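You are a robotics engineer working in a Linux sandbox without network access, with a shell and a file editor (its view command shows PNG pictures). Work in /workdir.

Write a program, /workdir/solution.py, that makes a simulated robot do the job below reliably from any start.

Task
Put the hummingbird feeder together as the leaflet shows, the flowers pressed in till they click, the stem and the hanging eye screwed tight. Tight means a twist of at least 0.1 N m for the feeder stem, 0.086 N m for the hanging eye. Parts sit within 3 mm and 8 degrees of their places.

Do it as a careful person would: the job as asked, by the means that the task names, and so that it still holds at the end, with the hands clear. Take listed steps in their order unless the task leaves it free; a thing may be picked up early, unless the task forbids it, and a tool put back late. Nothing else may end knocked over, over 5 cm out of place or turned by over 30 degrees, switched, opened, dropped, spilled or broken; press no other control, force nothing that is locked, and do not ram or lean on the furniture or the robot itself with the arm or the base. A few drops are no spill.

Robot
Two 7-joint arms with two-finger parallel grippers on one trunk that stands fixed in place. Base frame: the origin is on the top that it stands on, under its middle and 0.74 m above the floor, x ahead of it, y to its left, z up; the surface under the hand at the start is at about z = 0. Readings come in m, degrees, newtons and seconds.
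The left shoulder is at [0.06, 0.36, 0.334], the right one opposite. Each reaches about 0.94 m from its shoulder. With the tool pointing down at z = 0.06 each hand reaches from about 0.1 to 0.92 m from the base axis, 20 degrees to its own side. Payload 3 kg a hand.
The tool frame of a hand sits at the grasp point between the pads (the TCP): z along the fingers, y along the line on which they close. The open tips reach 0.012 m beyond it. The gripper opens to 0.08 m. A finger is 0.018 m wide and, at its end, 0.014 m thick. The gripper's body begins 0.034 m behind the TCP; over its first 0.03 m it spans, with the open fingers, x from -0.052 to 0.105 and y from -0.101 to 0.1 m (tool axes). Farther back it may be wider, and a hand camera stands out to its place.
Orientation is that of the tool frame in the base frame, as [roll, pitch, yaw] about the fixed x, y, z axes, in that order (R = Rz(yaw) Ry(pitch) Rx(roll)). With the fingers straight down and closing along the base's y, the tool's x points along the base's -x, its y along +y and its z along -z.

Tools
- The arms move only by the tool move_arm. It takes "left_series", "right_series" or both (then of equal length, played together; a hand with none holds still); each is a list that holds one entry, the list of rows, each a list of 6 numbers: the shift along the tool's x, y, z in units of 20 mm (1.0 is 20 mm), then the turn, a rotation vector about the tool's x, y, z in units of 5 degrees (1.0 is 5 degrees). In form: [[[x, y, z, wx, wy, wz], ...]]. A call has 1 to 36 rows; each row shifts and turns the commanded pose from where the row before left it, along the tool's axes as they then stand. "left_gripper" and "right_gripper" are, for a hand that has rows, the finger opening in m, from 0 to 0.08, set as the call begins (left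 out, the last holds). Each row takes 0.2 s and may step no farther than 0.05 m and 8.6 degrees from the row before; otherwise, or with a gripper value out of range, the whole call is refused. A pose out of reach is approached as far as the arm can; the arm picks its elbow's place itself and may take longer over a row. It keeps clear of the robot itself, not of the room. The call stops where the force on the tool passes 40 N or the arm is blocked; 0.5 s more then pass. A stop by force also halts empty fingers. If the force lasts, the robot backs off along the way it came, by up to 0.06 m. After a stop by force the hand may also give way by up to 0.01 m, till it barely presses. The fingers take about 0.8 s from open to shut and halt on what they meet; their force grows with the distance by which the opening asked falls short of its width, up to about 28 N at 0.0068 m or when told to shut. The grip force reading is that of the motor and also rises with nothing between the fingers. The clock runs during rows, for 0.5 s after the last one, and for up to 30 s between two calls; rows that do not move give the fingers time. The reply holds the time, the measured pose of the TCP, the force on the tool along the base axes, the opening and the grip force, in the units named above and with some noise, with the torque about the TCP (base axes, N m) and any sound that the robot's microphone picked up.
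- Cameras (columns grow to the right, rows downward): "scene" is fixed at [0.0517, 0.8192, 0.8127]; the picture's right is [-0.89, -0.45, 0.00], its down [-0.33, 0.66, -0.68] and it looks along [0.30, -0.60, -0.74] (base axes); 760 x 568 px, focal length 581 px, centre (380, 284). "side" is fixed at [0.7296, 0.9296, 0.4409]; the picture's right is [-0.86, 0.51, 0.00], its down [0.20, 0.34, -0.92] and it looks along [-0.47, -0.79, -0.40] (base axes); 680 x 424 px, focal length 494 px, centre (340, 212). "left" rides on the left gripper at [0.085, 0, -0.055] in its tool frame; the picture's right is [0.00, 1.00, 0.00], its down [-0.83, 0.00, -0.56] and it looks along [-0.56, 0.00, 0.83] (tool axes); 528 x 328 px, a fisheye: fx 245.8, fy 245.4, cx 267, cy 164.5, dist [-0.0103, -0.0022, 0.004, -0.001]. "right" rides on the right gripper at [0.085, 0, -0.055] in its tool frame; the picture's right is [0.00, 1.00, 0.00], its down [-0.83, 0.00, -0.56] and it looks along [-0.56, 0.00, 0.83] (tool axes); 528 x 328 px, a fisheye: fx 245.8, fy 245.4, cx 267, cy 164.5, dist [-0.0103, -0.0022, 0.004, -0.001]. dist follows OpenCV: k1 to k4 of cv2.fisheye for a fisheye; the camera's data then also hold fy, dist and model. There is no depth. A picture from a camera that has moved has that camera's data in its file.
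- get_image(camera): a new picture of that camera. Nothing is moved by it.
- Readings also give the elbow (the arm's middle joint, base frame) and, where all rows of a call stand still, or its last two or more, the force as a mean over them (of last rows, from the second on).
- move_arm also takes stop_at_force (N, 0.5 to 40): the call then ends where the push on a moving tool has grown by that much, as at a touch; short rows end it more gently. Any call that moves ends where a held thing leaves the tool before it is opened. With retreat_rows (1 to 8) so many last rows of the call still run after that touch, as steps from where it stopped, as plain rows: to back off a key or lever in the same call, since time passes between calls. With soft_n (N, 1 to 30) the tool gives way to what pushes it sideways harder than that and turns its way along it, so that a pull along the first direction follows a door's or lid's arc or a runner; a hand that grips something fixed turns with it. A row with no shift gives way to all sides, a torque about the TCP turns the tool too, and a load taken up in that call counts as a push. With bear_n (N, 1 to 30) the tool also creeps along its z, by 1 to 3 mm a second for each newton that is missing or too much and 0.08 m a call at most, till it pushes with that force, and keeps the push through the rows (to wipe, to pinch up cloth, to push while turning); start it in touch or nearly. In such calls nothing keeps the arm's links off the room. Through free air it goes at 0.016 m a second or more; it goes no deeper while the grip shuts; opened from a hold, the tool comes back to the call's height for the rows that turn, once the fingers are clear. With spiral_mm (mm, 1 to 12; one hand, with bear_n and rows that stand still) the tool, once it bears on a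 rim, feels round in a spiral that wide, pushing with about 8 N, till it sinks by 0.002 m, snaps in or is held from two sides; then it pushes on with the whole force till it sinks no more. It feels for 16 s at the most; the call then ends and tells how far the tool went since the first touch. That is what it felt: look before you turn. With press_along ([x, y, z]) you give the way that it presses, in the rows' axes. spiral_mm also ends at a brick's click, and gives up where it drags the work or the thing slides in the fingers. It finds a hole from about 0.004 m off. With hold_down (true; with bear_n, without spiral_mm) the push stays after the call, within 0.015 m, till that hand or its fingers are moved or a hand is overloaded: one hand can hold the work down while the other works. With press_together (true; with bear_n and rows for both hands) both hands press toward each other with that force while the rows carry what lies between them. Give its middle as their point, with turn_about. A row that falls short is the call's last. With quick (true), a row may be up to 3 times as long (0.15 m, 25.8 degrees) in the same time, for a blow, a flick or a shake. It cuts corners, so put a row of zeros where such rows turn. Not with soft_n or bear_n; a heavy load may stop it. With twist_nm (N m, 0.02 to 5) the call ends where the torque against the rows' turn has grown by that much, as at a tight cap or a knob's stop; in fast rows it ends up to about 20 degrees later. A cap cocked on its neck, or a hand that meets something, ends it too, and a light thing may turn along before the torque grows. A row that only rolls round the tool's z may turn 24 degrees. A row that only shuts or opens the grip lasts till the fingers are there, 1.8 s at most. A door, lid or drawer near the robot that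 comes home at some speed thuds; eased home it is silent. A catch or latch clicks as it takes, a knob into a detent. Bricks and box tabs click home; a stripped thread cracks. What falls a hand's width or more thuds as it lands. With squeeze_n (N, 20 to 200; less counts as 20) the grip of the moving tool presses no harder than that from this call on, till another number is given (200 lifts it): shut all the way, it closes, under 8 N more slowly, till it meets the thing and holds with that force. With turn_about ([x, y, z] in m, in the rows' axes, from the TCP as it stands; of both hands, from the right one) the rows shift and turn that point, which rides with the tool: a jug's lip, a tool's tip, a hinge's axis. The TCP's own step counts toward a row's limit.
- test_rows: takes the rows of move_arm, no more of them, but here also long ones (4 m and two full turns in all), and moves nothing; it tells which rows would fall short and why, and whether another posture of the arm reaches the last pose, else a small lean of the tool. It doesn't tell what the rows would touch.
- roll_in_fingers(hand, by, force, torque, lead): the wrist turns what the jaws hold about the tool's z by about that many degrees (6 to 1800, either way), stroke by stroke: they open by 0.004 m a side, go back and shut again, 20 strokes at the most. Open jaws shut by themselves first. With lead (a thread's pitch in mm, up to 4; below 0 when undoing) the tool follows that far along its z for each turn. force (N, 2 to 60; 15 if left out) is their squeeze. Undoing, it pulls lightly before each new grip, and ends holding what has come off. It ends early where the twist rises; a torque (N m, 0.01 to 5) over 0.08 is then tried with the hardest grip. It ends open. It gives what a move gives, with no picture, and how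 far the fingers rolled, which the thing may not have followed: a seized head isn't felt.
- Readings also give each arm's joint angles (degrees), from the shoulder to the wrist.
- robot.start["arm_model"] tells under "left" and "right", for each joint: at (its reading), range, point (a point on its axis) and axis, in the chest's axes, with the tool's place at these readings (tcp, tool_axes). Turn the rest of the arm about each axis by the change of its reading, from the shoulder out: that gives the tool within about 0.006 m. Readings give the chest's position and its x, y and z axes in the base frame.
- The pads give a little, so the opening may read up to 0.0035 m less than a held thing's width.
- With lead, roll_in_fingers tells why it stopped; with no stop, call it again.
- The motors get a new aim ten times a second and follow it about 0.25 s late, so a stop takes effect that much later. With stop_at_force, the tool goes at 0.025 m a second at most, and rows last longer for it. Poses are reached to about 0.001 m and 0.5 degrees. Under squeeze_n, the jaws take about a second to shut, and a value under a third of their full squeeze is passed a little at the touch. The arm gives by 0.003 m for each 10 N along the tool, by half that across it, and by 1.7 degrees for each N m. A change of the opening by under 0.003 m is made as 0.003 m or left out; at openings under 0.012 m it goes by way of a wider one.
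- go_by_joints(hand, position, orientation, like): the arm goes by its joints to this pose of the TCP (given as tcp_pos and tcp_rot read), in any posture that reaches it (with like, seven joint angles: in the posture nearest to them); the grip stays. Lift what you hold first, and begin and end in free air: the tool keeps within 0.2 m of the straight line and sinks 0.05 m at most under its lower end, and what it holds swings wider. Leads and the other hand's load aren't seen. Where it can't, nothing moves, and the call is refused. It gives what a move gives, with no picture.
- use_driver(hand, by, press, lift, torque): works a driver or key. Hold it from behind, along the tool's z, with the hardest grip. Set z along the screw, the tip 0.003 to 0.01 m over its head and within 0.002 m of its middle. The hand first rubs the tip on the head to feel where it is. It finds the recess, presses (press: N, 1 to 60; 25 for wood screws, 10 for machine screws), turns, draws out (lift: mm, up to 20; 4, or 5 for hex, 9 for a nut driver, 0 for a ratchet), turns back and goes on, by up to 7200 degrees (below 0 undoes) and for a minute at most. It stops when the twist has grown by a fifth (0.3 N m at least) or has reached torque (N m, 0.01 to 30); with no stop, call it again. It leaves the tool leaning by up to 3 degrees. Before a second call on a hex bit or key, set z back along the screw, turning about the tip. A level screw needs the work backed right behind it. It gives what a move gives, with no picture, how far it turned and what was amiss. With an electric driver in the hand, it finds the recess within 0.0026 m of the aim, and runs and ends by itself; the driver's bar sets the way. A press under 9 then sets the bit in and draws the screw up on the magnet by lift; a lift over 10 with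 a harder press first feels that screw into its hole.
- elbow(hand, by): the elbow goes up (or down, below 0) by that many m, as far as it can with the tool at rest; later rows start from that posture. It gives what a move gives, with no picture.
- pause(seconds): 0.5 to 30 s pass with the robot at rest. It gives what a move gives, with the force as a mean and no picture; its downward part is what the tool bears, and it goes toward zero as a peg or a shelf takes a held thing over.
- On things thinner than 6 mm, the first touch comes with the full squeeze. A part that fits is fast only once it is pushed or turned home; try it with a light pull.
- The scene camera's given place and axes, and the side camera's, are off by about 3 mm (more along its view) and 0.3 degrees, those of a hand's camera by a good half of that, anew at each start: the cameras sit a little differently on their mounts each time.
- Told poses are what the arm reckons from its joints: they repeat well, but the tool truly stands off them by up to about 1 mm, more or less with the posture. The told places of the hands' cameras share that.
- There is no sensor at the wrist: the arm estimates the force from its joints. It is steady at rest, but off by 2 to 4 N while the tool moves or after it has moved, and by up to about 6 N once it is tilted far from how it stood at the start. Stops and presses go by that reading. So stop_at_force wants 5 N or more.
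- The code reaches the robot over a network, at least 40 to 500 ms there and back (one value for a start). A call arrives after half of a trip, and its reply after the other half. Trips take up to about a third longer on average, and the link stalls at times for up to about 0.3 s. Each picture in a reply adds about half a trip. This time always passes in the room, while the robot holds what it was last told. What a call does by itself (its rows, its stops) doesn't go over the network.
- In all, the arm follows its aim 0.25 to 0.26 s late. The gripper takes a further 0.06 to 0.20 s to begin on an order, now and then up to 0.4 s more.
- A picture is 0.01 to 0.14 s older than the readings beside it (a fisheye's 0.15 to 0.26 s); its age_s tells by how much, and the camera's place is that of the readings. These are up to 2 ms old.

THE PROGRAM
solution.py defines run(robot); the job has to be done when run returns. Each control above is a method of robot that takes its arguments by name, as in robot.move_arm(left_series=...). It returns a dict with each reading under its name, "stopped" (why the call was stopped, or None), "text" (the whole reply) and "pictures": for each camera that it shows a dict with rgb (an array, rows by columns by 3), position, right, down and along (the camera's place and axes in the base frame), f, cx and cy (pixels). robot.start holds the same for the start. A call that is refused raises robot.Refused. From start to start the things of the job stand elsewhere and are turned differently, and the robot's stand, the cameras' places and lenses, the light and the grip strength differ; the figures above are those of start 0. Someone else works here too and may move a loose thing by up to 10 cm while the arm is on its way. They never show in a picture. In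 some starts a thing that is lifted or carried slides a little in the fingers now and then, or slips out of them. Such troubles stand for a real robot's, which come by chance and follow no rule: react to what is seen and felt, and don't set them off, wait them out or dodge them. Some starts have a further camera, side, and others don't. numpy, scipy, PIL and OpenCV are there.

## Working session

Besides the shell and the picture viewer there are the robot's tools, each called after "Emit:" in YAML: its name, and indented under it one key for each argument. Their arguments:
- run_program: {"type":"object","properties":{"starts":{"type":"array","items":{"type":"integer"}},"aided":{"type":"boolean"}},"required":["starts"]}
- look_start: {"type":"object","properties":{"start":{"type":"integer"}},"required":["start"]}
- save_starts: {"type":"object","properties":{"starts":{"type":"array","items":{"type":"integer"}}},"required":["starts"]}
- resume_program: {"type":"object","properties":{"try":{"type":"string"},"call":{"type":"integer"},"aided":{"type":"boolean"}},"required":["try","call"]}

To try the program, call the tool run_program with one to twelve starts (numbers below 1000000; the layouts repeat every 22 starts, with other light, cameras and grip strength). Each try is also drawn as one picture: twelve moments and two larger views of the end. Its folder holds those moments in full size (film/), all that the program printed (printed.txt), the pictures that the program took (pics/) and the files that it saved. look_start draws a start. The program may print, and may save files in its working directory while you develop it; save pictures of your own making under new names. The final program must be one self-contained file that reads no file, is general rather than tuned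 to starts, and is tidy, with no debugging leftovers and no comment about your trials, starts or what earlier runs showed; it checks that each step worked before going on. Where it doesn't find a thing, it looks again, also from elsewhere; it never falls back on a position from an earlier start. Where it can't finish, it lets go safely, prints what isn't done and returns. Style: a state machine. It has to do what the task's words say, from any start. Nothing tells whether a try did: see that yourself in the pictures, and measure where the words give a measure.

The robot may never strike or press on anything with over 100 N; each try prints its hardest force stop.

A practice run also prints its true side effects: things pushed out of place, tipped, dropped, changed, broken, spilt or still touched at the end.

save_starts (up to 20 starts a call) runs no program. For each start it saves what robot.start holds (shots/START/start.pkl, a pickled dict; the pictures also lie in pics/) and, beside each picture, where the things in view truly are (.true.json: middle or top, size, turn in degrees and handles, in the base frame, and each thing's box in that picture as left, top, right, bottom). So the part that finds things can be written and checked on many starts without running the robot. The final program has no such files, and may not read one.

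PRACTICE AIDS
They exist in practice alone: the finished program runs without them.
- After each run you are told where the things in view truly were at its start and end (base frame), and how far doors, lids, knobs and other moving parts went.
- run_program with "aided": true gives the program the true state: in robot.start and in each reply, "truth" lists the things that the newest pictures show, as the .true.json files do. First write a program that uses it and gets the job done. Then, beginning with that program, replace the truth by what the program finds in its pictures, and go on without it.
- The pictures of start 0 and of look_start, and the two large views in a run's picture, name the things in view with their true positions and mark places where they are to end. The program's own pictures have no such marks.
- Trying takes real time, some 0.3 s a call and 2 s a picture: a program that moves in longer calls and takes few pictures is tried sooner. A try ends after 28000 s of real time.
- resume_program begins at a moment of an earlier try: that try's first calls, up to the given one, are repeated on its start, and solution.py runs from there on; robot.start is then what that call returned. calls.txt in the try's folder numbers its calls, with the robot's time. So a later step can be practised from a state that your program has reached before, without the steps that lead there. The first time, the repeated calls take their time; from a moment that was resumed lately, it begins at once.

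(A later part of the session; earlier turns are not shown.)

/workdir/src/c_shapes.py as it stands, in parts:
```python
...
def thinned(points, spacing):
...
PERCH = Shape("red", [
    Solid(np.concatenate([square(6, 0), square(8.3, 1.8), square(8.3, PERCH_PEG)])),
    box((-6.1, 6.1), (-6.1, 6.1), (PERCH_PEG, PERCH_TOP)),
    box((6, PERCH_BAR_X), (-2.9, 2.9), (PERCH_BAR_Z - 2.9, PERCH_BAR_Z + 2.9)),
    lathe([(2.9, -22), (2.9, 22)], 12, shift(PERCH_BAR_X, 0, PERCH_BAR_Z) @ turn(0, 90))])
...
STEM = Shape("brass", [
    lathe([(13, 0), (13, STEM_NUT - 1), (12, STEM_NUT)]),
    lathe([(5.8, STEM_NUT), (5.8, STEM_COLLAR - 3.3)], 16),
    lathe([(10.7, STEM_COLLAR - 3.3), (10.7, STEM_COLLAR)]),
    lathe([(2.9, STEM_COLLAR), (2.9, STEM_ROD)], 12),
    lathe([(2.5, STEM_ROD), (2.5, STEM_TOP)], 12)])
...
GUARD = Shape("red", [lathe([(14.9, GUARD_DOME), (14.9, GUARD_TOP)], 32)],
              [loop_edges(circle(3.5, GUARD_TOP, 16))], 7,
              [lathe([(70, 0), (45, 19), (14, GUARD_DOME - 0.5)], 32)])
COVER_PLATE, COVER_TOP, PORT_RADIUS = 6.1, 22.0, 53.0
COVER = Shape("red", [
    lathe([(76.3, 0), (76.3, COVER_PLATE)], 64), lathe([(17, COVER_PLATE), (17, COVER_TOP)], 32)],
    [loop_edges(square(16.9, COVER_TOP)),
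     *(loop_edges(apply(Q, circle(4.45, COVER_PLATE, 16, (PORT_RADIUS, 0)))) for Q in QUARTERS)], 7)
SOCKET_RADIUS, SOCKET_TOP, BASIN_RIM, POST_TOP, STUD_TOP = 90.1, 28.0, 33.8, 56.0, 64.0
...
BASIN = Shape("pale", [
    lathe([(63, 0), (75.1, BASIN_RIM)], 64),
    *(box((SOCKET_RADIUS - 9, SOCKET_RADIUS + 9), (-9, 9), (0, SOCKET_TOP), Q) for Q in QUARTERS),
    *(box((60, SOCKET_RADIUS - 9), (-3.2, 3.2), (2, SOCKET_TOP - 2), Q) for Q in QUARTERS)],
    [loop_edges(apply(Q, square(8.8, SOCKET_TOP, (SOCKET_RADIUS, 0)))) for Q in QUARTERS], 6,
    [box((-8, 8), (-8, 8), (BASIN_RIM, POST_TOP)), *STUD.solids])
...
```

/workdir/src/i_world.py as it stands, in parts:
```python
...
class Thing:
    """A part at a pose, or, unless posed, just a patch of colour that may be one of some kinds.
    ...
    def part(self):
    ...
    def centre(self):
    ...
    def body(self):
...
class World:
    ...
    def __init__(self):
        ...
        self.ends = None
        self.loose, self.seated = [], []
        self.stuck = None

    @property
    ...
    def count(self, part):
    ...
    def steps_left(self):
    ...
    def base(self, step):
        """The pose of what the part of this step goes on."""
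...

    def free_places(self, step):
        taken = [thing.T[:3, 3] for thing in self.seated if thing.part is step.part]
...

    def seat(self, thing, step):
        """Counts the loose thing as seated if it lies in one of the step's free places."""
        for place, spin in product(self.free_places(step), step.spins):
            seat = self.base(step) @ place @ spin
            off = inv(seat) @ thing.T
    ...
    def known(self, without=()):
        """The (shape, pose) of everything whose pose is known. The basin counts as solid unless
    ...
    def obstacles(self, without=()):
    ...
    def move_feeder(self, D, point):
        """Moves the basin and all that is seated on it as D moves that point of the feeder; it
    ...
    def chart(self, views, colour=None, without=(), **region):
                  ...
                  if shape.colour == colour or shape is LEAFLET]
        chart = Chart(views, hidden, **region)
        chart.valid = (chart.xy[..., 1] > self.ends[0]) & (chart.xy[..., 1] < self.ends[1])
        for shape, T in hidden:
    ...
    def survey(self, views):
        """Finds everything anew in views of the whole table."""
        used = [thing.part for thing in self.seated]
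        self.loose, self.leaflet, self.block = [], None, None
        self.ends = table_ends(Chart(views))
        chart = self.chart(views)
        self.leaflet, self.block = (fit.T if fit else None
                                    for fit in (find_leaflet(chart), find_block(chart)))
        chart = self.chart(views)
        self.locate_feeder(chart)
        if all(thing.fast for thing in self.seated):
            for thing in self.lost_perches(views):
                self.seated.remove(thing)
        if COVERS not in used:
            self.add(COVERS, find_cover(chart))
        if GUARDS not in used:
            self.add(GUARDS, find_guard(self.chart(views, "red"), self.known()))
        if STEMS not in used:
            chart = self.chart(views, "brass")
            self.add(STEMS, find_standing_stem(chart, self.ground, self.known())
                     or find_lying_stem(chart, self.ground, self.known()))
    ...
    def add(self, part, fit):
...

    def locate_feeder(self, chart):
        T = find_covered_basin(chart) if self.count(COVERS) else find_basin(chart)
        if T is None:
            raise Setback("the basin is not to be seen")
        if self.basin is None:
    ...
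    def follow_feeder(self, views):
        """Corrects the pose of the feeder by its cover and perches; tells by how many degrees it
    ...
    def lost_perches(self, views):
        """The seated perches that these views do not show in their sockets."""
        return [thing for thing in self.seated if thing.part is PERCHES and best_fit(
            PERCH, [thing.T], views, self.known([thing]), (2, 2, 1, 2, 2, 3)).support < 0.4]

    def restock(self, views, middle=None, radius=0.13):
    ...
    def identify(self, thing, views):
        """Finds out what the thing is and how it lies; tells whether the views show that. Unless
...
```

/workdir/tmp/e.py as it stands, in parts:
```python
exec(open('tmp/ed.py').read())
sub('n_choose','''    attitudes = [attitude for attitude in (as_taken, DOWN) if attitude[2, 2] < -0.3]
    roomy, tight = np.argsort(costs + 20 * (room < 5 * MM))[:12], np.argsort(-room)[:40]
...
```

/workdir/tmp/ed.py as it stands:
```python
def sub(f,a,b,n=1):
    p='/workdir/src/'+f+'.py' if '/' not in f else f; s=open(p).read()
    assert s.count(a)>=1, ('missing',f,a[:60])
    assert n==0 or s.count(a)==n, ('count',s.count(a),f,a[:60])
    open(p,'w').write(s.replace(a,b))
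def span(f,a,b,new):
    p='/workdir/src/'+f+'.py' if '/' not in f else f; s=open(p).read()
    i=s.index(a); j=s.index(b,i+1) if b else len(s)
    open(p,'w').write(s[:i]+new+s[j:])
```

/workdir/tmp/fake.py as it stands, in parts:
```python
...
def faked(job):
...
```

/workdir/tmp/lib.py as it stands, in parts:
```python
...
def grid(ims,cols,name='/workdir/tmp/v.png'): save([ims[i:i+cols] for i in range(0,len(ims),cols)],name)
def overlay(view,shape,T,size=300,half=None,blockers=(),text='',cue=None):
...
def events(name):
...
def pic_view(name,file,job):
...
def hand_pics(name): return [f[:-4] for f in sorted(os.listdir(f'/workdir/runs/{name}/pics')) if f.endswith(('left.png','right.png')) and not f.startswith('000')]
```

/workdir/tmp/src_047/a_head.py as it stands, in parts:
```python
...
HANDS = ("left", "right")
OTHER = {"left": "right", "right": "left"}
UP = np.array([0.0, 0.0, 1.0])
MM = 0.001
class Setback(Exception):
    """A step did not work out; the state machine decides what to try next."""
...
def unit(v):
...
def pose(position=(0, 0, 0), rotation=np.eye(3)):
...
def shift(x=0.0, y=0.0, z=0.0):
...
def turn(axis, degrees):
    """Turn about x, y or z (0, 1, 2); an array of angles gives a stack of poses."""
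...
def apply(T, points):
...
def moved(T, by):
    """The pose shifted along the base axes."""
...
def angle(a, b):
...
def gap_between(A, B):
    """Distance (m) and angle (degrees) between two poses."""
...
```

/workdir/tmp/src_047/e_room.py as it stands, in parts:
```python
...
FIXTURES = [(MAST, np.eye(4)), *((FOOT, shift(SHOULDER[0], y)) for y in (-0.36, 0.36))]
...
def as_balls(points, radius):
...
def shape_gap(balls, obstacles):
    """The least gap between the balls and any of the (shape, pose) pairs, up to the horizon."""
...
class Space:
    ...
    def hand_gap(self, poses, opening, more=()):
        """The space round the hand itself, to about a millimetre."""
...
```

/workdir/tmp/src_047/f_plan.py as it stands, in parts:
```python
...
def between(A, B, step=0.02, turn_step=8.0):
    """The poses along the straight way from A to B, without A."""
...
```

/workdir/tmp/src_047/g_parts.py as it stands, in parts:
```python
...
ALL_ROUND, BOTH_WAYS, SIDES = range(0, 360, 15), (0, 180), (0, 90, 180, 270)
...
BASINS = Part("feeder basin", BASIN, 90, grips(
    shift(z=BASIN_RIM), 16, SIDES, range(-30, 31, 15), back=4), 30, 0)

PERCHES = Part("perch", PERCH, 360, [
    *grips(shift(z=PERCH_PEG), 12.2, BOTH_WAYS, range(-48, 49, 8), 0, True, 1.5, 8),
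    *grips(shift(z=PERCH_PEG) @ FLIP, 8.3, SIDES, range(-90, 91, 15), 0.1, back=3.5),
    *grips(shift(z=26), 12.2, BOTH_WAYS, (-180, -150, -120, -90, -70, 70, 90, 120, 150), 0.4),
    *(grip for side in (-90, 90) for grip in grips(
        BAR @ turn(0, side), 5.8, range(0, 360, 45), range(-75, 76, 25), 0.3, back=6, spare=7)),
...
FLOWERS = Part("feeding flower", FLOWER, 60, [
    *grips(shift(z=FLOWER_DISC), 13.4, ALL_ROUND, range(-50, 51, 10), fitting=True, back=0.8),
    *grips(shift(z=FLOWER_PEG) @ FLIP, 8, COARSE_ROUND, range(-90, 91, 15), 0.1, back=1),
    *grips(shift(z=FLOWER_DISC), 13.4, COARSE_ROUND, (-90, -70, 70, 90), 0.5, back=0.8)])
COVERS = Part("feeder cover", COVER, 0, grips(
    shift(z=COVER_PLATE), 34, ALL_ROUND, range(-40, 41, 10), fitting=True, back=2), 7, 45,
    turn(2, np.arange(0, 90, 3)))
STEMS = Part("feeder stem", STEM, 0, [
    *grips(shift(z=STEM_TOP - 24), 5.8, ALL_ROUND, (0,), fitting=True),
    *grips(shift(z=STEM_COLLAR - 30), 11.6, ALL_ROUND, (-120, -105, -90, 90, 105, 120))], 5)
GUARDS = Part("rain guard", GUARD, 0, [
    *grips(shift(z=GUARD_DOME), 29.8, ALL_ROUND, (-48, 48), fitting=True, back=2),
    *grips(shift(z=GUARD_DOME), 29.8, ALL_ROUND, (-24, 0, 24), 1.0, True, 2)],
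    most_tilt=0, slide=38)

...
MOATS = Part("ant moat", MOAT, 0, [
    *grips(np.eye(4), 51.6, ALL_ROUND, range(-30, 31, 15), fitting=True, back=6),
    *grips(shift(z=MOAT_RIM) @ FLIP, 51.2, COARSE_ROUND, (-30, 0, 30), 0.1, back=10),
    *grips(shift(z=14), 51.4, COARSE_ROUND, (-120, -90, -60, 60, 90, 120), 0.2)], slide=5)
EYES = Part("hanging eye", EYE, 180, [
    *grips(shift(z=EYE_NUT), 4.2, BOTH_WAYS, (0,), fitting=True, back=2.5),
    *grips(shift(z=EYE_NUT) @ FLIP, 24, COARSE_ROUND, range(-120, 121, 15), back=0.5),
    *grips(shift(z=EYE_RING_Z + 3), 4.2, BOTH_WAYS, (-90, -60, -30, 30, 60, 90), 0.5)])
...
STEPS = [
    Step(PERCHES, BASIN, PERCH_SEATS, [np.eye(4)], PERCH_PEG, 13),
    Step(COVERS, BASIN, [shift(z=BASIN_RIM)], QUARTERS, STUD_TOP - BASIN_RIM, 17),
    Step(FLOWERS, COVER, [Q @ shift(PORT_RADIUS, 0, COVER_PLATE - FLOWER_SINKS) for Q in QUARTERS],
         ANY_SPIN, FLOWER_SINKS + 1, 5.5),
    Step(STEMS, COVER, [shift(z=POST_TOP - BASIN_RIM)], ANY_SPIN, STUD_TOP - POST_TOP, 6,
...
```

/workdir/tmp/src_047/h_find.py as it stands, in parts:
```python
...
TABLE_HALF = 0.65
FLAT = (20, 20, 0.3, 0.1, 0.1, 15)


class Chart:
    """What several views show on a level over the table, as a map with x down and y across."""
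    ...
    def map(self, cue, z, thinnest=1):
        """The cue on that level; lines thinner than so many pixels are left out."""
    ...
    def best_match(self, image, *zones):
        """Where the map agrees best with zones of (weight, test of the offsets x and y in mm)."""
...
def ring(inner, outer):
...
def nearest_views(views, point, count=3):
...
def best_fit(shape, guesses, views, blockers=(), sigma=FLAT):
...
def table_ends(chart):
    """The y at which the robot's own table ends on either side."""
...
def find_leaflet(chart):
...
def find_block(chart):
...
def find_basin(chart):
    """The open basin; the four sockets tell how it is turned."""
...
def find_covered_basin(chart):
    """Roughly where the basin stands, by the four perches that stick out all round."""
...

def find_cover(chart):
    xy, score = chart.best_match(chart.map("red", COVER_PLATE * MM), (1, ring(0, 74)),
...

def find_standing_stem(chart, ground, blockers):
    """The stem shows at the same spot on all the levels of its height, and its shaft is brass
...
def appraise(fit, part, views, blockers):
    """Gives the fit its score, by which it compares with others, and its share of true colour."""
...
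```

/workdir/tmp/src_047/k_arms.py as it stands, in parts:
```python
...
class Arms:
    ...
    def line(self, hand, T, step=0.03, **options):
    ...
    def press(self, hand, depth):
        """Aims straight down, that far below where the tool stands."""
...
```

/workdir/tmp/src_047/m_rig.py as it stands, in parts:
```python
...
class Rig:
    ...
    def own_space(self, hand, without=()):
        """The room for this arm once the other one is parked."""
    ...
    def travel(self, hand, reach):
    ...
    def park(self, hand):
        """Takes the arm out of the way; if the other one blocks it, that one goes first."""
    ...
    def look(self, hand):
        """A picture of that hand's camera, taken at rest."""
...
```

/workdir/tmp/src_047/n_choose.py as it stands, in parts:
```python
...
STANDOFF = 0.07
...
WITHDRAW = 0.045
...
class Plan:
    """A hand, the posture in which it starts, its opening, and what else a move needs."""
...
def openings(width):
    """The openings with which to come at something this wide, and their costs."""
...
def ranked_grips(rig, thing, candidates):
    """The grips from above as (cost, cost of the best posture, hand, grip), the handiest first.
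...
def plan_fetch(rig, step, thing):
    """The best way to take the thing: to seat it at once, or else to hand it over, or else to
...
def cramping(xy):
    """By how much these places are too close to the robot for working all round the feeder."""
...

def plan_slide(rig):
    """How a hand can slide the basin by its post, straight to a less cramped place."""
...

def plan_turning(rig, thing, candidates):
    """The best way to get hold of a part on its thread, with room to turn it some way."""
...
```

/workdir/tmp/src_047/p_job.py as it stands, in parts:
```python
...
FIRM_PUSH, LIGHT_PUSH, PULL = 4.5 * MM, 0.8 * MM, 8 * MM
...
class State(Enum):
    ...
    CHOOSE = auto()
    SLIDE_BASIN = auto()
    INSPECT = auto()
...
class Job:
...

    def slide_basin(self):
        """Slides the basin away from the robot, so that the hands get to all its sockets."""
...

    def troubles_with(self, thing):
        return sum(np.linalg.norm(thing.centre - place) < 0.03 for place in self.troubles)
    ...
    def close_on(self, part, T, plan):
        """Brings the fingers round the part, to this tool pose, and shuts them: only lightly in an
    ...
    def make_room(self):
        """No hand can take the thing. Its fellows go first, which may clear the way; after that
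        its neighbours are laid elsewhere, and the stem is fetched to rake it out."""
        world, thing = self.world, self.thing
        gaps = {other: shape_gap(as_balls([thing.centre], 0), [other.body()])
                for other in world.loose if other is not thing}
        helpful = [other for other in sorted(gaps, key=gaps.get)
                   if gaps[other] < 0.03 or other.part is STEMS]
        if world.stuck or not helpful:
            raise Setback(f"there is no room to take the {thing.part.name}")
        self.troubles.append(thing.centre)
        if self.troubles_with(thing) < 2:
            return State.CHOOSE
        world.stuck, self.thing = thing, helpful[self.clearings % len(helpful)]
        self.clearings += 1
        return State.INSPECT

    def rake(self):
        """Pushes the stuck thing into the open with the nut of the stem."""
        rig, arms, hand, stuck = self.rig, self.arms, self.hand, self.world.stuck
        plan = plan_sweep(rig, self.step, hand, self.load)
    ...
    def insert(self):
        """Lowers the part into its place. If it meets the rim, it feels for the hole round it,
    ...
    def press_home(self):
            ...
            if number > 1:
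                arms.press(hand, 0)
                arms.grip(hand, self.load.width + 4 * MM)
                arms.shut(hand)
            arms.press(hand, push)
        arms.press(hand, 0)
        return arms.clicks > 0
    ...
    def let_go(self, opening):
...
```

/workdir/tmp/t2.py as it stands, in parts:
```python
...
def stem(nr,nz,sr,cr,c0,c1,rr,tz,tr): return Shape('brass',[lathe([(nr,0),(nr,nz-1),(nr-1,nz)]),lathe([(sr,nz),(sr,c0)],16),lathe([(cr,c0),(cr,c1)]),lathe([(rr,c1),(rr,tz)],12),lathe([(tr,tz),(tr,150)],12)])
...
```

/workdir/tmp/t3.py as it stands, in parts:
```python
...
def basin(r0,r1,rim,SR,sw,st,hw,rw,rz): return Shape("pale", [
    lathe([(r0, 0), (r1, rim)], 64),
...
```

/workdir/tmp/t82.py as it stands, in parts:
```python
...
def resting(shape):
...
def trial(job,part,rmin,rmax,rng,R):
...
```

```bash
cd /workdir; export OMP_NUM_THREADS=1 OPENBLAS_NUM_THREADS=1; python - <<'E'
exec(open('tmp/ed.py').read())
span('h_find','def find_cover(chart):','def find_standing_stem','''def find_disc(shape, match, views, blockers=()):
    """The cover or the guard, which may lie on something. For any rise over the table, match gives
    the place that looks most like it, and how much so."""
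    xy, score, rise = max(((*match(rise), rise) for rise in (0, 0.02, 0.04, 0.06)),
                          key=lambda found: found[1] - 3 * found[2])
    fit = best_fit(shape, [pose((*xy, rise))], views, blockers, RAISED if rise else FLAT)
    return fit if score > 0.5 else None


def find_cover(chart):
    def match(rise):
        return chart.best_match(chart.map("red", rise + COVER_PLATE * MM), (1, ring(0, 74)),
                                (-0.5, ring(80, 100)))

    return find_disc(COVER, match, chart.views)


def find_guard(chart, blockers):
    def match(rise):
        red, pale = chart.map("red", rise + 0.043), chart.map("pale", rise + 0.012)
        return chart.best_match(red + 0.5 * cv2.blur(pale, (25, 25)) * (red > 0.3),
                                (1, ring(0, 14)), (-1, ring(20, 40)))

    return find_disc(GUARD, match, chart.views, blockers)


''')
sub('h_find','FLAT = (20, 20, 0.3, 0.1, 0.1, 15)\n','FLAT, RAISED = (20, 20, 0.3, 0.1, 0.1, 15), (20, 20, 10, 15, 15, 15)\n')
span('i_world','        used = [thing.part for thing in self.seated]','        if STEMS not in used:','''        self.loose, self.leaflet, self.block = [], None, None
        self.ends = table_ends(Chart(views))
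        chart = self.chart(views)
        self.leaflet, self.block = (fit.T if fit else None
                                    for fit in (find_leaflet(chart), find_block(chart)))
        chart = self.chart(views)
        self.locate_feeder(chart)
        self.look_into_seat(views)
        used = [thing.part for thing in self.seated + self.loose]
        if COVERS not in used:
            self.add(COVERS, find_cover(chart))
        if GUARDS not in used:
            self.add(GUARDS, find_guard(self.chart(views, "red"), self.known()))
        if all(thing.fast for thing in self.seated):
            for thing in self.lost_perches(views):
                self.seated.remove(thing)
''')
sub('i_world','''    def locate_feeder(self, chart):
        T = find_covered_basin(chart) if self.count(COVERS) else find_basin(chart)
        if T is None:
''','''    def look_into_seat(self, views):
        """The next part may have slipped from the fingers right onto the stem."""
        for step in self.steps_left()[:1]:
            if step.base is STEM:
                seat, blockers = self.base(step) @ step.places[0], self.known()
                fit = best_fit(step.part.shape, [seat], views, blockers, (2, 2, 3, 2, 2, 2))
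                appraise(fit, step.part, nearest_views(views, seat[:3, 3]) or views, blockers)
                if fit.support > 0.45 and fit.purities.max() > 0.5:
                    self.add(step.part, fit)
                    self.seat(self.loose[-1], step)

    def locate_feeder(self, chart):
        T = None if self.count(COVERS) else find_basin(chart)
        if T is None and self.count(PERCHES) > 2:
            T = find_covered_basin(chart)
        if T is None:
''')
sub('i_world','''        """The seated perches that these views do not show in their sockets."""
        return [thing for thing in self.seated if thing.part is PERCHES and best_fit(
            PERCH, [thing.T], views, self.known([thing]), (2, 2, 1, 2, 2, 3)).support < 0.4]
''','''        """The seated perches that these views do not show in their sockets, unless the cover or
        the guard lies over them."""
        discs = [thing.centre for thing in self.loose if thing.part in (COVERS, GUARDS)]
        bare = [thing for thing in self.seated if thing.part is PERCHES
                and all(np.linalg.norm(disc - thing.centre) > 0.095 for disc in discs)]
        return [thing for thing in bare if best_fit(
            PERCH, [thing.T], views, self.known([thing]), (2, 2, 1, 2, 2, 3)).support < 0.4]
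''')
sub('i_world','''        chart = Chart(views, hidden, **region)
''','''        roof = [thing.body() for thing in self.seated if thing.part is GUARDS and colour]
        chart = Chart(views, hidden + roof, **region)
''')
sub('g_parts','''    most_tilt=0, slide=38)''','''    most_tilt=45, slide=38)''')
E
grep -n "count(PERCHES)\|count(COVERS)" src/*.py
cat > tmp/t85.py <<'E'
exec(open('tmp/lib.py').read())
np.set_printoptions(precision=3)
ims=[]
for name,n in (('046_start401',368),('046_start402',225),('046_start402',799),('046_start404',393),('046_start409',871),('046_start401',1107),('046_start401',1227)):
    E=events(name)
    k,t,b=next(e for e in E if e[0]>=n and e[1]=='state survey')
    for kk,t,bb in [e for e in E if e[1]=='survey' and e[0]>k][:(1 if n in (368,225,1107) else 3)]:
        job=faked(loads(b)); w=job.world; views=loads(bb); c=time.time()
        w.survey(views)
        D=[t for t in w.loose if t.part in (COVERS,GUARDS) and np.linalg.norm(t.centre-w.basin[:3,3])<0.25]
        print(name,kk,'perches',w.count(PERCHES),'next',job.step.part.name,[(t.part.name,t.centre,round(angle(t.T[:3,2],UP))) for t in D],'%.0fs'%(time.time()-c))
        for t in D[:1]:
            V=nearest_views(views,t.centre); ok=w.identify(t,V); print('     identify',ok,t.centre,round(angle(t.T[:3,2],UP)),apply(t.T,t.part.shape.corners)[:,2].min().round(3))
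            ims.append(overlay(V[0],t.part.shape,t.T,240,blockers=w.known([t]),text=name[-3:]+' %d'%kk,half=60))
            p=plan_fetch(job.rig,job.step,t); print('     plan',p and (p.hand,round(float(p.cost),1),p.onward.__name__))
grid(ims,5)
E
python tmp/t85.py
```

```text
src/i_world.py:96:        hollow = not self.count(COVERS) and any(
src/i_world.py:121:        z[self.over_basin(xy)] = (BASIN_RIM + COVER_PLATE if self.count(COVERS) else BASIN_FLOOR) * MM
src/i_world.py:185:        T = None if self.count(COVERS) else find_basin(chart)
src/i_world.py:186:        if T is None and self.count(PERCHES) > 2:
src/i_world.py:193:        if self.count(COVERS):
src/p_job.py:149:        if cramping(world.basin[:2, 3]) > 0.025 and self.slides < 3 and not world.count(COVERS):
  survey [(' cover', 267, 226), (' guard', 486, 323), ('r stem', 409, -169), ('flower', 201, -213), ('flower', 484, -204), ('flower', 219, -46), ('flower', 317, -387), ('flower', 223, 420), ('bead', 534, 509), ('bead', 513, 179)]
046_start401 397 perches 4 next feeder cover [('feeder cover', array([0.267, 0.226, 0.006]), 0)] 9s
     identify True [0.266 0.228 0.024] 15 0.0
     plan ('right', 1.6, 'plan_seat')
  survey [(' cover', 497, 362), (' guard', 385, 402), ('r stem', 406, -119), ('flower', 178, -192), ('flower', 167, -75), ('flower', 486, 273), ('flower', 215, -119), ('flower', 209, -78), ('bead', 209, 559), ('bead', 686, 418)]
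046_start402 251 perches 4 next feeder cover [] 9s
  survey [('ng eye', 487, 273), ('bead', 207, 562), ('bead', 686, 418)]
046_start402 826 perches 4 next bead [] 4s
  survey [('ng eye', 487, 273), ('bead', 211, 558), ('bead', 686, 418)]
046_start402 848 perches 4 next bead [] 5s
  survey [('ng eye', 487, 273), ('bead', 209, 559), ('bead', 686, 418)]
046_start402 875 perches 4 next bead [] 4s
  survey [(' cover', 237, 48), (' guard', 370, 174), ('r stem', 358, -319), ('flower', 312, -192), ('flower', 313, -519), ('flower', 97, -40), ('flower', 399, -240), ('flower', 423, 318), ('bead', 244, 422), ('bead', 336, 409)]
046_start404 421 perches 4 next feeder cover [('feeder cover', array([0.237, 0.048, 0.005]), 0), ('rain guard', array([0.37 , 0.174, 0.038]), 0)] 9s
     identify True [0.234 0.048 0.032] 21 0.0
     plan ('right', 0.9, 'plan_seat')
  survey [(' cover', 236, 47), (' guard', 369, 175), ('r stem', 358, -318), ('flower', 311, -192), ('flower', 313, -519), ('flower', 98, -39), ('flower', 399, -240), ('flower', 425, 318), ('bead', 244, 423), ('bead', 336, 409)]
046_start404 443 perches 4 next feeder cover [('feeder cover', array([0.236, 0.047, 0.005]), 0), ('rain guard', array([0.369, 0.175, 0.038]), 0)] 15s
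     identify True [0.234 0.048 0.032] 21 0.0
     plan ('right', 0.9, 'plan_seat')
  survey [(' cover', 234, 47), (' guard', 369, 174), ('r stem', 359, -317), ('flower', 312, -191), ('flower', 311, -517), ('flower', 398, -240), ('flower', 425, 319), ('flower', 101, -40), ('bead', 243, 423), ('bead', 336, 408)]
046_start404 470 perches 4 next feeder cover [('feeder cover', array([0.234, 0.047, 0.005]), 0), ('rain guard', array([0.369, 0.174, 0.038]), 0)] 5s
     identify True [0.234 0.049 0.032] 21 0.0
     plan ('right', 0.9, 'plan_seat')
  survey [(' guard', 293, -19), ('ng eye', 572, 267), ('bead', 633, 366), ('bead', 343, 517)]
046_start409 898 perches 4 next rain guard [('rain guard', array([ 0.293, -0.019,  0.064]), 24)] 6s
     identify True [ 0.294 -0.019  0.064] 24 0.0
     plan ('right', 1.6, 'plan_seat')
  survey [(' guard', 293, -19), ('ng eye', 572, 267), ('bead', 632, 366), ('bead', 343, 518)]
046_start409 920 perches 4 next rain guard [('rain guard', array([ 0.293, -0.019,  0.064]), 24)] 9s
     identify True [ 0.293 -0.019  0.063] 24 0.0
     plan ('right', 1.6, 'plan_seat')
  survey [(' guard', 294, -19), ('ng eye', 571, 267), ('bead', 633, 364), ('bead', 343, 517)]
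046_start409 957 perches 4 next rain guard [('rain guard', array([ 0.294, -0.019,  0.065]), 24)] 5s
     identify True [ 0.294 -0.019  0.064] 24 0.0
     plan ('right', 1.6, 'plan_seat')
  survey [(' guard', 484, 277), ('ng eye', 221, 421), ('bead', 534, 510), ('bead', 513, 180)]
046_start401 1134 perches 4 next rain guard [('rain guard', array([0.484, 0.277, 0.038]), 0)] 5s
     identify True [0.483 0.277 0.038] 0 0.0
     plan ('left', 1.2, 'plan_seat')
  survey [('ng eye', 221, 422), ('bead', 534, 510), ('bead', 425, 165)]
046_start401 1255 perches 4 next bead [] 4s
  survey [('ng eye', 221, 421), ('bead', 536, 510), ('bead', 424, 165)]
046_start401 1290 perches 4 next bead [] 3s
  survey [('ng eye', 222, 422), ('bead', 534, 509), ('bead', 425, 161)]
046_start401 1324 perches 4 next bead [] 3s
```

```bash
cd /workdir; export OMP_NUM_THREADS=1 OPENBLAS_NUM_THREADS=1; python - <<'E'
exec(open('tmp/ed.py').read())
sub('i_world','if T is None and self.count(PERCHES) > 2:','if T is None and len(self.seated) > 2:')
E
head -c 600 runs/044_start388/pics/$(ls runs/044_start388/pics | sed -n 41p); echo; sed -n 1,14p runs/044_start388/calls.txt | cut -c1-150; ls runs/044_start388/pics | head -30 | tr '\n' ' '; df -h /workdir | tail -1
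```

```text
{"position": [0.6091, -0.5175, 0.1494], "right": [-0.9849, -0.1729, 0.0021], "down": [-0.0849, 0.4944, 0.8651], "along": [-0.1507, 0.8519, -0.5015], "f": 245.8, "cx": 267.0, "cy": 164.5, "fy": 245.4, "dist": [-0.0103, -0.0022, 0.004, -0.001], "model": "fisheye", "age_s": 0.162}
1 1.8 s move_arm
2 3.4 s move_arm
3 5.2 s go_by_joints
4 7.3 s go_by_joints
5 8.5 s pause
6 8.7 s get_image
7 10.9 s go_by_joints
8 12.1 s pause
9 12.2 s get_image
10 15.0 s go_by_joints
11 16.1 s pause
12 16.3 s get_image
13 18.4 s go_by_joints
14 19.6 s pause
000_left.json 000_left.png 000_right.json 000_right.png 000_scene.json 000_scene.png 000_side.json 000_side.png 007_left.json 007_left.png 011_left.json 011_left.png 015_left.json 015_left.png 018_left.json 018_left.png 023_right.json 023_right.png 027_right.json 027_right.png 030_right.json 030_right.png 034_right.json 034_right.png 041_left.json 041_left.png 046_left.json 046_left.png 056_left.json 056_left.png /dev/vda        252G   72G  9.9G  88% /
```

```bash
cd /workdir; export OMP_NUM_THREADS=1 OPENBLAS_NUM_THREADS=1; du -sh runs; cat > tmp/t86.py <<'E'
# look_into_seat on the review pictures: the part just seated (must be found), and the next one (must not)
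exec(open('tmp/lib.py').read())
def pics_by_call(name):
    calls=[int(l.split()[0]) for l in open(f'runs/{name}/calls.txt') if 'get_image' in l]
    P=sorted(hand_pics(name),key=lambda f:int(f.split('_')[0]))
    return dict(zip(calls,P)) if len(P)==len(calls) else None
for d in sorted(glob.glob('runs/04[34]_*')):
    name=d[5:]; M=pics_by_call(name)
    if M is None: print(name,'no map'); continue
    E=[e for e in events(name) if e[1].startswith('state')]; out=[]
    for i,(k,t,b) in enumerate(E):
        if t!='state review': continue
        job=loads(b); w=job.world
        if not w.count(STEMS) or w.count(EYES): continue
        views=[pic_view(name,M[c],job) for c in M if k<c<=E[i+1][0]]
        if len(views)<2: continue
        last=w.seated[-1]
        for tag,step in (('no',job.step),('YES',next(s for s in STEPS if s.part is last.part))):
            if step.base is not STEM: continue
            if tag=='YES': w.seated.pop()
            seat,bl=w.base(step)@step.places[0],w.known()
            fit=best_fit(step.part.shape,[seat],views,bl,(2,2,3,2,2,2)); appraise(fit,step.part,nearest_views(views,seat[:3,3]) or views,bl)
            out.append('%s %s %.2f/%.2f/%.2f'%(tag,step.part.name[-5:],fit.support,fit.purities.mean(),fit.purities.max()))
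    print(name[-3:],' | '.join(sorted(out)),flush=True)
E
timeout 560 python tmp/t86.py
```

```text
70G	runs
352 YES  moat 0.84/0.15/0.15 | YES bead 0.85/0.72/0.75 | YES guard 0.96/0.92/0.95 | no  moat 0.10/-0.83/-0.82 | no bead 0.08/-0.96/-0.94 | no guard 0.09/-0.31/-0.15
353 YES  moat 0.83/0.33/0.49 | YES bead 0.89/0.65/0.72 | YES guard 0.98/0.88/0.89 | no  moat 0.08/-0.78/-0.74 | no bead 0.07/-0.94/-0.92 | no guard 0.12/-0.49/-0.27
354 YES  moat 0.81/0.33/0.37 | YES bead 0.90/0.71/0.75 | YES guard 0.98/0.88/0.89 | no  moat 0.09/-0.79/-0.76 | no bead 0.09/-0.95/-0.93 | no guard 0.21/0.08/0.14
355 YES  moat 0.85/0.29/0.35 | YES bead 0.75/0.80/0.81 | YES guard 0.96/0.86/0.88 | no  moat 0.08/-0.82/-0.82 | no bead 0.05/-0.96/-0.94 | no guard 0.13/0.00/0.08
356 YES  moat 0.84/0.35/0.44 | YES bead 0.75/0.68/0.80 | YES guard 0.96/0.89/0.90 | no  moat 0.08/-0.83/-0.82 | no bead 0.07/-0.96/-0.94 | no guard 0.25/0.02/0.08
357 YES  moat 0.83/0.34/0.40 | YES bead 0.76/0.77/0.78 | YES guard 0.99/0.89/0.90 | no  moat 0.07/-0.82/-0.81 | no bead 0.13/-0.96/-0.94 | no guard 0.18/0.04/0.07
362 YES  moat 0.86/0.10/0.10 | YES bead 0.87/0.63/0.63 | YES guard 0.97/0.87/0.89 | no  moat 0.11/-0.83/-0.83 | no bead 0.10/-0.94/-0.94 | no guard 0.06/-0.66/-0.48
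364 
365 YES  moat 0.76/0.27/0.48 | YES bead 0.75/0.68/0.72 | YES guard 0.92/0.84/0.87 | no  moat 0.08/-0.79/-0.75 | no bead 0.07/-0.96/-0.94 | no guard 0.07/-0.01/0.20
366 YES  moat 0.81/0.25/0.39 | YES bead 0.80/0.73/0.78 | YES guard 0.98/0.78/0.79 | no  moat 0.08/-0.82/-0.82 | no bead 0.06/-0.96/-0.94 | no guard 0.23/0.06/0.11
371 YES  moat 0.83/0.25/0.40 | YES bead 0.88/0.56/0.63 | YES guard 0.99/0.91/0.94 | no  moat 0.08/-0.79/-0.75 | no bead 0.13/-0.94/-0.92 | no guard 0.12/-0.33/-0.26
374 YES  moat 0.77/0.33/0.55 | YES bead 0.87/0.58/0.62 | YES guard 0.96/0.78/0.83 | no  moat 0.09/-0.79/-0.73 | no bead 0.06/-0.93/-0.91 | no guard 0.15/-0.34/-0.30
378 YES  moat 0.85/0.33/0.40 | YES bead 0.84/0.68/0.82 | YES guard 0.98/0.79/0.81 | no  moat 0.09/-0.82/-0.82 | no bead 0.07/-0.96/-0.94 | no guard 0.20/0.05/0.09
383 YES  moat 0.79/0.37/0.43 | YES bead 0.92/0.72/0.85 | YES guard 0.99/0.86/0.87 | no  moat 0.08/-0.83/-0.82 | no bead 0.16/-0.96/-0.94 | no guard 0.24/0.03/0.09
384 YES  moat 0.82/0.37/0.46 | YES bead 0.89/0.70/0.77 | YES guard 0.99/0.93/0.94 | no  moat 0.08/-0.83/-0.83 | no bead 0.14/-0.96/-0.94 | no guard 0.26/0.01/0.04
385 YES  moat 0.85/0.33/0.38 | YES bead 0.80/0.51/0.59 | YES guard 0.90/0.72/0.76 | no  moat 0.10/-0.82/-0.80 | no bead 0.05/-0.95/-0.92 | no guard 0.12/-0.20/-0.05
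386 YES  moat 0.79/0.40/0.57 | YES bead 0.84/0.53/0.62 | YES guard 0.91/0.79/0.82 | no  moat 0.09/-0.76/-0.69 | no bead 0.04/-0.94/-0.91 | no guard 0.08/-0.38/-0.24
388 YES  moat 0.79/0.31/0.39 | YES bead 0.78/0.80/0.89 | YES guard 0.90/0.85/0.88 | no  moat 0.08/-0.82/-0.80 | no bead 0.03/-0.96/-0.93 | no guard 0.18/0.05/0.14
389 YES  moat 0.83/0.36/0.40 | YES bead 0.82/0.72/0.80 | YES guard 0.99/0.88/0.89 | no  moat 0.08/-0.82/-0.81 | no bead 0.11/-0.96/-0.94 | no guard 0.22/0.04/0.10
390 YES  moat 0.86/0.26/0.32 | YES bead 0.87/0.63/0.72 | YES guard 0.92/0.80/0.83 | no  moat 0.08/-0.83/-0.82 | no bead 0.04/-0.95/-0.91 | no guard 0.10/-0.21/-0.11
393 YES  moat 0.84/0.37/0.52 | YES bead 0.88/0.58/0.65 | YES guard 0.99/0.80/0.85 | no  moat 0.07/-0.76/-0.69 | no bead 0.10/-0.93/-0.91 | no guard 0.14/-0.29/-0.14
394 YES  moat 0.81/0.22/0.50 | YES bead 0.83/0.65/0.68 | YES guard 0.96/0.81/0.89 | no  moat 0.09/-0.80/-0.76 | no bead 0.09/-0.94/-0.91 | no guard 0.08/-0.37/-0.27
395 YES  moat 0.80/0.35/0.40 | YES bead 0.80/0.73/0.78 | YES guard 0.98/0.86/0.87 | no  moat 0.08/-0.82/-0.82 | no bead 0.12/-0.96/-0.94 | no guard 0.11/-0.01/0.15
396 YES  moat 0.80/0.43/0.48 | YES bead 0.87/0.62/0.68 | YES guard 0.99/0.78/0.86 | no  moat 0.11/-0.83/-0.81 | no bead 0.09/-0.94/-0.91 | no guard 0.12/-0.25/-0.05
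```

```bash
cd /workdir; du -sh runs/046_start400/* runs/047_start418/* | sort -h | tail -8; for i in $(seq -w 1 42); do rm -rf runs/0${i}_start*/events.pkl runs/0${i}_start*/pics; done; df -h /workdir | tail -1; python - <<'E'
import re,glob,numpy as np
Z=[]
for f in glob.glob('runs/04[0345]_*/log.txt'):
    L=open(f).read().splitlines()
    for a,b in zip(L,L[1:]):
        if '] CHECK ->' in b and 'FLOWER' in a:
            d=re.findall(r' d\[([^]]*)\]',a); z=[float(x.split()[2]) for x in d]; Z.append((z[0]-z[1],'INSPECT' in b))
Z=np.array(Z); print(len(Z),np.percentile(Z[:,0],[0,1,10,50,90,99,100]).round(2),Z[:,1].sum())
E
```

```text
380K	runs/046_start400/texts.txt
1.6M	runs/046_start400/film.png
1.6M	runs/047_start418/film.png
3.2M	runs/047_start418/film
3.3M	runs/046_start400/film
48M	runs/046_start400/pics
60M	runs/047_start418/pics
202M	runs/046_start400/events.pkl
/dev/vda        252G   27G   55G  33% /
151 [-3.1  -3.06 -1.48 -0.29  0.26  1.28  2.46] 3.0
```

```bash
cd /workdir; export OMP_NUM_THREADS=1 OPENBLAS_NUM_THREADS=1; python - <<'E'
exec(open('tmp/ed.py').read())
span('i_world','''                seat, blockers = self.base(step) @ step.places[0], self.known()''','''                    self.add(step.part, fit)''','''                fit = best_fit(step.part.shape, [self.base(step) @ step.places[0]], views,
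                               self.known(), (2, 2, 3, 2, 2, 2))
                if fit.support > 0.55:
''')
# flowers count only where a click was heard
sub('i_world','''        self.loose, self.seated = [], []
        self.stuck = None
''','''        self.loose, self.seated, self.clicked_ports = [], [], []
        self.stuck = None
''')
sub('i_world','''        """Counts the loose thing as seated if it lies in one of the step's free places."""
        for place, spin in product(self.free_places(step), step.spins):
''','''        """Counts the loose thing as seated if it lies in one of the step's free places; a flower
        only in a port where it was heard to click."""
        places = [place for place in self.free_places(step) if step.part is not FLOWERS
                  or any(gap_between(place, port)[0] < MM for port in self.clicked_ports)]
        for place, spin in product(places, step.spins):
''')
sub('p_job','''        arms.press(hand, 0)
        return arms.clicks > 0
''','''        arms.press(hand, 0)
        if arms.clicks:
            self.world.clicked_ports.append(self.seating.place)
        return arms.clicks > 0
''')
# moving the feeder
sub('i_world','''    def free_places(self, step):''','''    def handle(self):
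        """The part by which the whole feeder can be moved."""
        return next((thing for part in (MOATS, STEMS, COVERS) for thing in self.seated
                     if thing.part is part), Thing((BASINS,), self.basin))

    def free_places(self, step):''')
sub('g_parts','''    shift(z=BASIN_RIM), 16, SIDES, range(-30, 31, 15), back=4), 30, 0)''','''    shift(z=BASIN_RIM), 16, SIDES, range(-30, 31, 15), fitting=True, back=4), 30, 0)''')
span('n_choose','def plan_slide(rig):','def plan_turning','''def plan_slide(rig, handle):
    """How a hand can move the feeder by this part, straight to a less cramped place and away from
    the stuck thing. Held high up, it tips least if the fingers close along the way."""
    world = rig.world
    feeder = [BASIN, *world.seated]
    outline = apply(world.basin, thinned(np.concatenate(
        [BASIN.cloud, *(apply(place, PERCH.cloud) for place in STEPS[0].places)]), 0.01))
    lengths = np.arange(0, 0.121, 0.01)
    ways = turn(2, np.arange(0, 360, 10))[:, None, :3, 0] * lengths[:, None]
    room = shape_gap(as_balls(outline, 0) + np.insert(ways, 3, 0, axis=-1)[:, :, None],
                     FIXTURES + world.obstacles(feeder))
    free = np.logical_and.accumulate(room > min(room[0, 0], 0.02) - 2 * MM, axis=1)
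    xy = world.basin[:2, 3] + ways[..., :2]
    lacks = cramping(xy) + 2 * np.maximum(xy[..., 0] - max(xy[0, 0, 0], 0.45), 0)
    if world.stuck:
        lacks += np.maximum(0.18 - np.linalg.norm(xy - world.stuck.centre[:2], axis=-1), 0)
    gains = (lacks[0, 0] - lacks - 0.4 * lengths) * free
    if gains.max() < 0.01:
        return None
    way, plans = ways.reshape(-1, 3)[np.argmax(gains)], []
    spaces = {hand: rig.own_space(hand, feeder) for hand in HANDS}
    steady = [grip for grip in handle.part.grips if grip.fitting and (
        handle.T[2, 3] < 0.05 or abs((handle.T @ grip.T)[:3, 1] @ unit(way)) > 0.9)]
    for cost, _, hand, grip in ranked_grips(rig, handle, steady)[:16]:
        T, opening = handle.T @ grip.T, openings(grip.width)[0][0]
        ends = [T, moved(T, way), moved(T, way) @ shift(z=-WITHDRAW)]
        reach = spaces[hand].hand_gap(between(*ends[:2]), opening).min() > 3 * MM and rig.reach(
            spaces[hand], T @ shift(z=-STANDOFF), ends)
        if reach:
            plans.append(Plan(hand, reach, cost + reach.cost, opening, grip=grip, way=way))
    return min(plans, key=lambda plan: plan.cost, default=None)


''')
sub('p_job','SLIDE_BASIN','SLIDE_FEEDER',2)
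span('p_job','    def slide_basin(self):','    def troubles_with','''    def slide_feeder(self):
        """Slides the feeder away from the robot, so that the hands get to all its sockets, or away
        from a stuck thing. By its stem it is carried just off the table."""
        rig, arms, world, handle = self.rig, self.arms, self.world, self.world.handle()
        self.slides += 1
        plan, world.stuck = plan_slide(rig, handle), None
        if plan is None:
            return State.CHOOSE
        hand = self.hand = plan.hand
        rig.park(OTHER[hand])
        rig.travel(hand, plan.reach)
        if handle.part is BASINS:
            fit = best_fit(BASIN, [world.basin], [rig.look(hand)], world.known([BASIN]))
            if fit.support < 0.4:
                raise Setback("the basin cannot be made out")
            handle.T = fit.T
        else:
            world.follow_feeder([rig.look(hand)])
        self.close_on(handle.part, handle.T @ plan.grip.T, plan)
        start, rise = arms.aim[hand], UP * PULL / 2 * (handle.part is STEMS)
        for way in (rise, plan.way, -rise):
            if way.any():
                arms.line(hand, moved(arms.aim[hand], way), stop_at_force=15)
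        world.move_feeder(pose((arms.aim[hand] - start)[:3, 3] * (1, 1, 0)), start[:3, 3])
        self.let_go(plan.opening)
        return State.SURVEY

''')
span('p_job','''        """No hand can take the thing. Its fellows go first''','    def rake(self):','''        """No hand can take the thing. Its fellows go first, which may clear the way; after that
        the feeder and its other neighbours are moved, and the stem is fetched to rake it out."""
        world, thing = self.world, self.thing
        gaps = {other: shape_gap(as_balls([thing.centre], 0), [other.body()])
                for other in world.loose if other is not thing}
        helpful = [other for other in sorted(gaps, key=gaps.get)
                   if gaps[other] < 0.03 or other.part is STEMS]
        if 0.07 < np.linalg.norm((thing.centre - world.basin[:3, 3])[:2]) < 0.16:
            helpful.insert(0, world.handle())
        if world.stuck or not helpful:
            raise Setback(f"there is no room to take the {thing.part.name}")
        self.troubles.append(thing.centre)
        if self.troubles_with(thing) < 2:
            return State.CHOOSE
        world.stuck, self.thing = thing, helpful[self.clearings % len(helpful)]
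        self.clearings += 1
        return State.INSPECT if self.thing in world.loose else State.SLIDE_FEEDER

''')
E
cat src/k_arms.py | sed -n 30,109p
cat > tmp/t87.py <<'E'
_src=open('tmp/t82.py').read().split("if __name__")[0]; exec(_src)
name,n,part,rmin,rmax,N=sys.argv[1],int(sys.argv[2]),globals()[sys.argv[3]],float(sys.argv[4]),float(sys.argv[5]),int(sys.argv[6])
k,t,b=next(e for e in events(name) if e[0]>=n and e[1]=='state choose')
rng=np.random.default_rng(1); R=resting(part.shape); ok=0
for i in range(N):
    job=faked(loads(b)); w=job.world; rig=job.rig
    w.loose=[t for t in w.loose if np.linalg.norm(t.centre-w.basin[:3,3])>0.13]
    th,r,a=trial(job,part,rmin,rmax,rng,R); out=[]
    for _ in range(3):
        p=plan_fetch(rig,job.step,th)
        if p: ok+=1; out.append(p.onward.__name__); break
        w.stuck=th; s=plan_slide(rig,w.handle()); w.stuck=None; out.append(s and (s.hand,(s.way[:2]*1000).round()))
        if not s: break
        w.move_feeder(pose(s.way),w.basin[:3,3])
    print('r %.0f a %.0f tilt %.0f'%(r*1000,a,angle(th.T[:3,2],UP)),w.handle().part.name,out,flush=True)
print(ok,'of',N)
E
(timeout 500 python tmp/t87.py 044_start388 774 BEADS 0.07 0.13 14 > tmp/o1.txt) & (timeout 550 python tmp/t87.py 044_start386 880 EYES 0.07 0.13 10 > tmp/o2.txt); wait; cat tmp/o1.txt tmp/o2.txt
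```

```text
        return pose(self.readings[hand + "_tcp_pos"], R)

    def joints(self, hand):
        return np.array(self.readings[hand + "_joint angles"], float)

    def opening(self, hand):
        return float(np.clip(self.readings[hand + "_finger_gap"], 0, WIDE_OPEN))

    def series(self, hand, poses):
        rows = []
        for A, B in zip([self.aim[hand]] + poses, poses):
            D = inv(A) @ B
            rows.append([*(D[:3, 3] / 0.02), *(np.degrees(rotvec(D[:3, :3])) / 5)])
        return {hand + "_series": [np.round(rows, 5).tolist()]}

    def play(self, hand, poses, opening=None, **options):
        """Takes the tool through these poses; tells whether the move ran to its end."""
        if opening is not None:
            options[hand + "_gripper"] = float(np.clip(opening, 0, WIDE_OPEN))
        reply = self.call("move_arm", **self.series(hand, poses), **options)
        short = reply["stopped"] or "out of reach" in reply["text"]
        self.aim[hand] = self.tool(hand) if short else poses[-1]
        return not short

    def line(self, hand, T, step=0.03, **options):
        distance = gap_between(self.aim[hand], T)[0]
        return self.play(hand, between(self.aim[hand], T, max(step, distance / 30)), **options)

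    def grip(self, hand, opening):
        self.play(hand, [self.aim[hand]], opening)

    def shut(self, hand, squeeze=FULL_SQUEEZE):
        self.play(hand, [self.aim[hand]], 0.0, squeeze_n=squeeze)

    def relax(self, hand):
        """Takes back whatever the tool presses with."""
        self.line(hand, self.tool(hand))

    def press(self, hand, depth):
        """Aims straight down, that far below where the tool stands."""
        aim = self.aim[hand]
        self.line(hand, moved(aim, UP * (self.tool(hand)[2, 3] - depth - aim[2, 3])), step=1.5 * MM)

    def wrist_room(self, hand, way):
        """By how many degrees the tool can still roll about its z, forward (1) or back (-1)."""
        low, high = JOINT_RANGE[6] + (14, -14)
        now = self.joints(hand)[6]
        return max(high - now if (way > 0) == (hand == "right") else now - low, 1.0)

    def wind(self, hand, axis, degrees, pitch=0.0, step=15):
        """Turns the tool clockwise about the vertical through this point, sinking with the pitch,
        and keeps off where the arm would fall short; tells by how many degrees it got."""
        start = self.aim[hand]
        angles = np.linspace(0, degrees, int(abs(degrees) / step) + 2)[1:]
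        poses = [moved(wound(start, axis, a), -UP * pitch * a / 360) for a in angles]
        verdict = self.call("test_rows", **self.series(hand, poses))["text"]
        short = re.search(r"fall short: row (\d+)", verdict)
        self.play(hand, poses[:max(int(short[1]) - 2, 0)] or [start] if short else poses)
        got = heading(start[:, 1]) - heading(self.aim[hand][:, 1])
        return degrees / 2 + wrap(got - degrees / 2)

    def swing(self, hand, joints):
        """Goes to this posture by the joints; tells whether the robot agreed to."""
        T = tool_pose(hand, joints)
        try:
            reply = self.call("go_by_joints", hand=hand, position=T[:3, 3].tolist(),
                              orientation=np.array(roll_pitch_yaw(T)).tolist(),
                              like=np.asarray(joints).tolist())
        except Setback:
            return False
        self.aim[hand] = self.tool(hand) if reply["stopped"] else T
        return True

    def pause(self, seconds=0.5):
        self.call("pause", seconds=seconds)

    def picture(self, hand):
        if not self.resting:
            self.pause()
        return self.call("get_image", camera=hand)["pictures"][hand]
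r 81 a -16 tilt 180 feeder stem [('left', array([-98.,  17.])), 'plan_meeting']
r 122 a -25 tilt 130 feeder stem ['plan_laying']
r 118 a 12 tilt 180 feeder stem [('left', array([-59., -10.])), None]
r 92 a 16 tilt 130 feeder stem [('left', array([-118.,   21.])), 'plan_laying']
r 86 a -33 tilt 73 feeder stem [('right', array([ -0., -60.])), 'plan_laying']
r 104 a 13 tilt 130 feeder stem [('right', array([  7., -39.])), 'plan_laying']
r 111 a 12 tilt 130 feeder stem [('left', array([-108.,   19.])), 'plan_laying']
r 102 a 13 tilt 73 feeder stem [None]
r 110 a 39 tilt 73 feeder stem [('left', array([-90.,   0.])), 'plan_laying']
r 114 a 27 tilt 130 feeder stem [('left', array([-100.,    0.])), 'plan_laying']
r 85 a 21 tilt 130 feeder stem [('left', array([-118.,   21.])), 'plan_meeting']
r 124 a 42 tilt 130 feeder stem [('left', array([-70.,   0.])), 'plan_laying']
r 112 a 5 tilt 73 feeder stem [('right', array([-69.,  12.])), None]
r 109 a -26 tilt 73 feeder stem ['plan_laying']
11 of 14
r 122 a -25 tilt 0 feeder stem ['plan_laying']
r 118 a 12 tilt 0 feeder stem ['plan_laying']
r 92 a 16 tilt 0 feeder stem [('left', array([-45.,  78.])), 'plan_laying']
r 86 a -33 tilt 0 feeder stem ['plan_laying']
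r 104 a 13 tilt 0 feeder stem [('left', array([ 69., -12.])), 'plan_laying']
r 102 a 12 tilt 0 feeder stem [('left', array([80.,  0.])), 'plan_laying']
r 110 a 39 tilt 0 feeder stem ['plan_laying']
r 85 a 21 tilt 0 feeder stem [('left', array([  0., 100.])), 'plan_laying']
r 124 a 42 tilt 0 feeder stem ['plan_laying']
r 109 a -26 tilt 0 feeder stem ['plan_laying']
10 of 10
```

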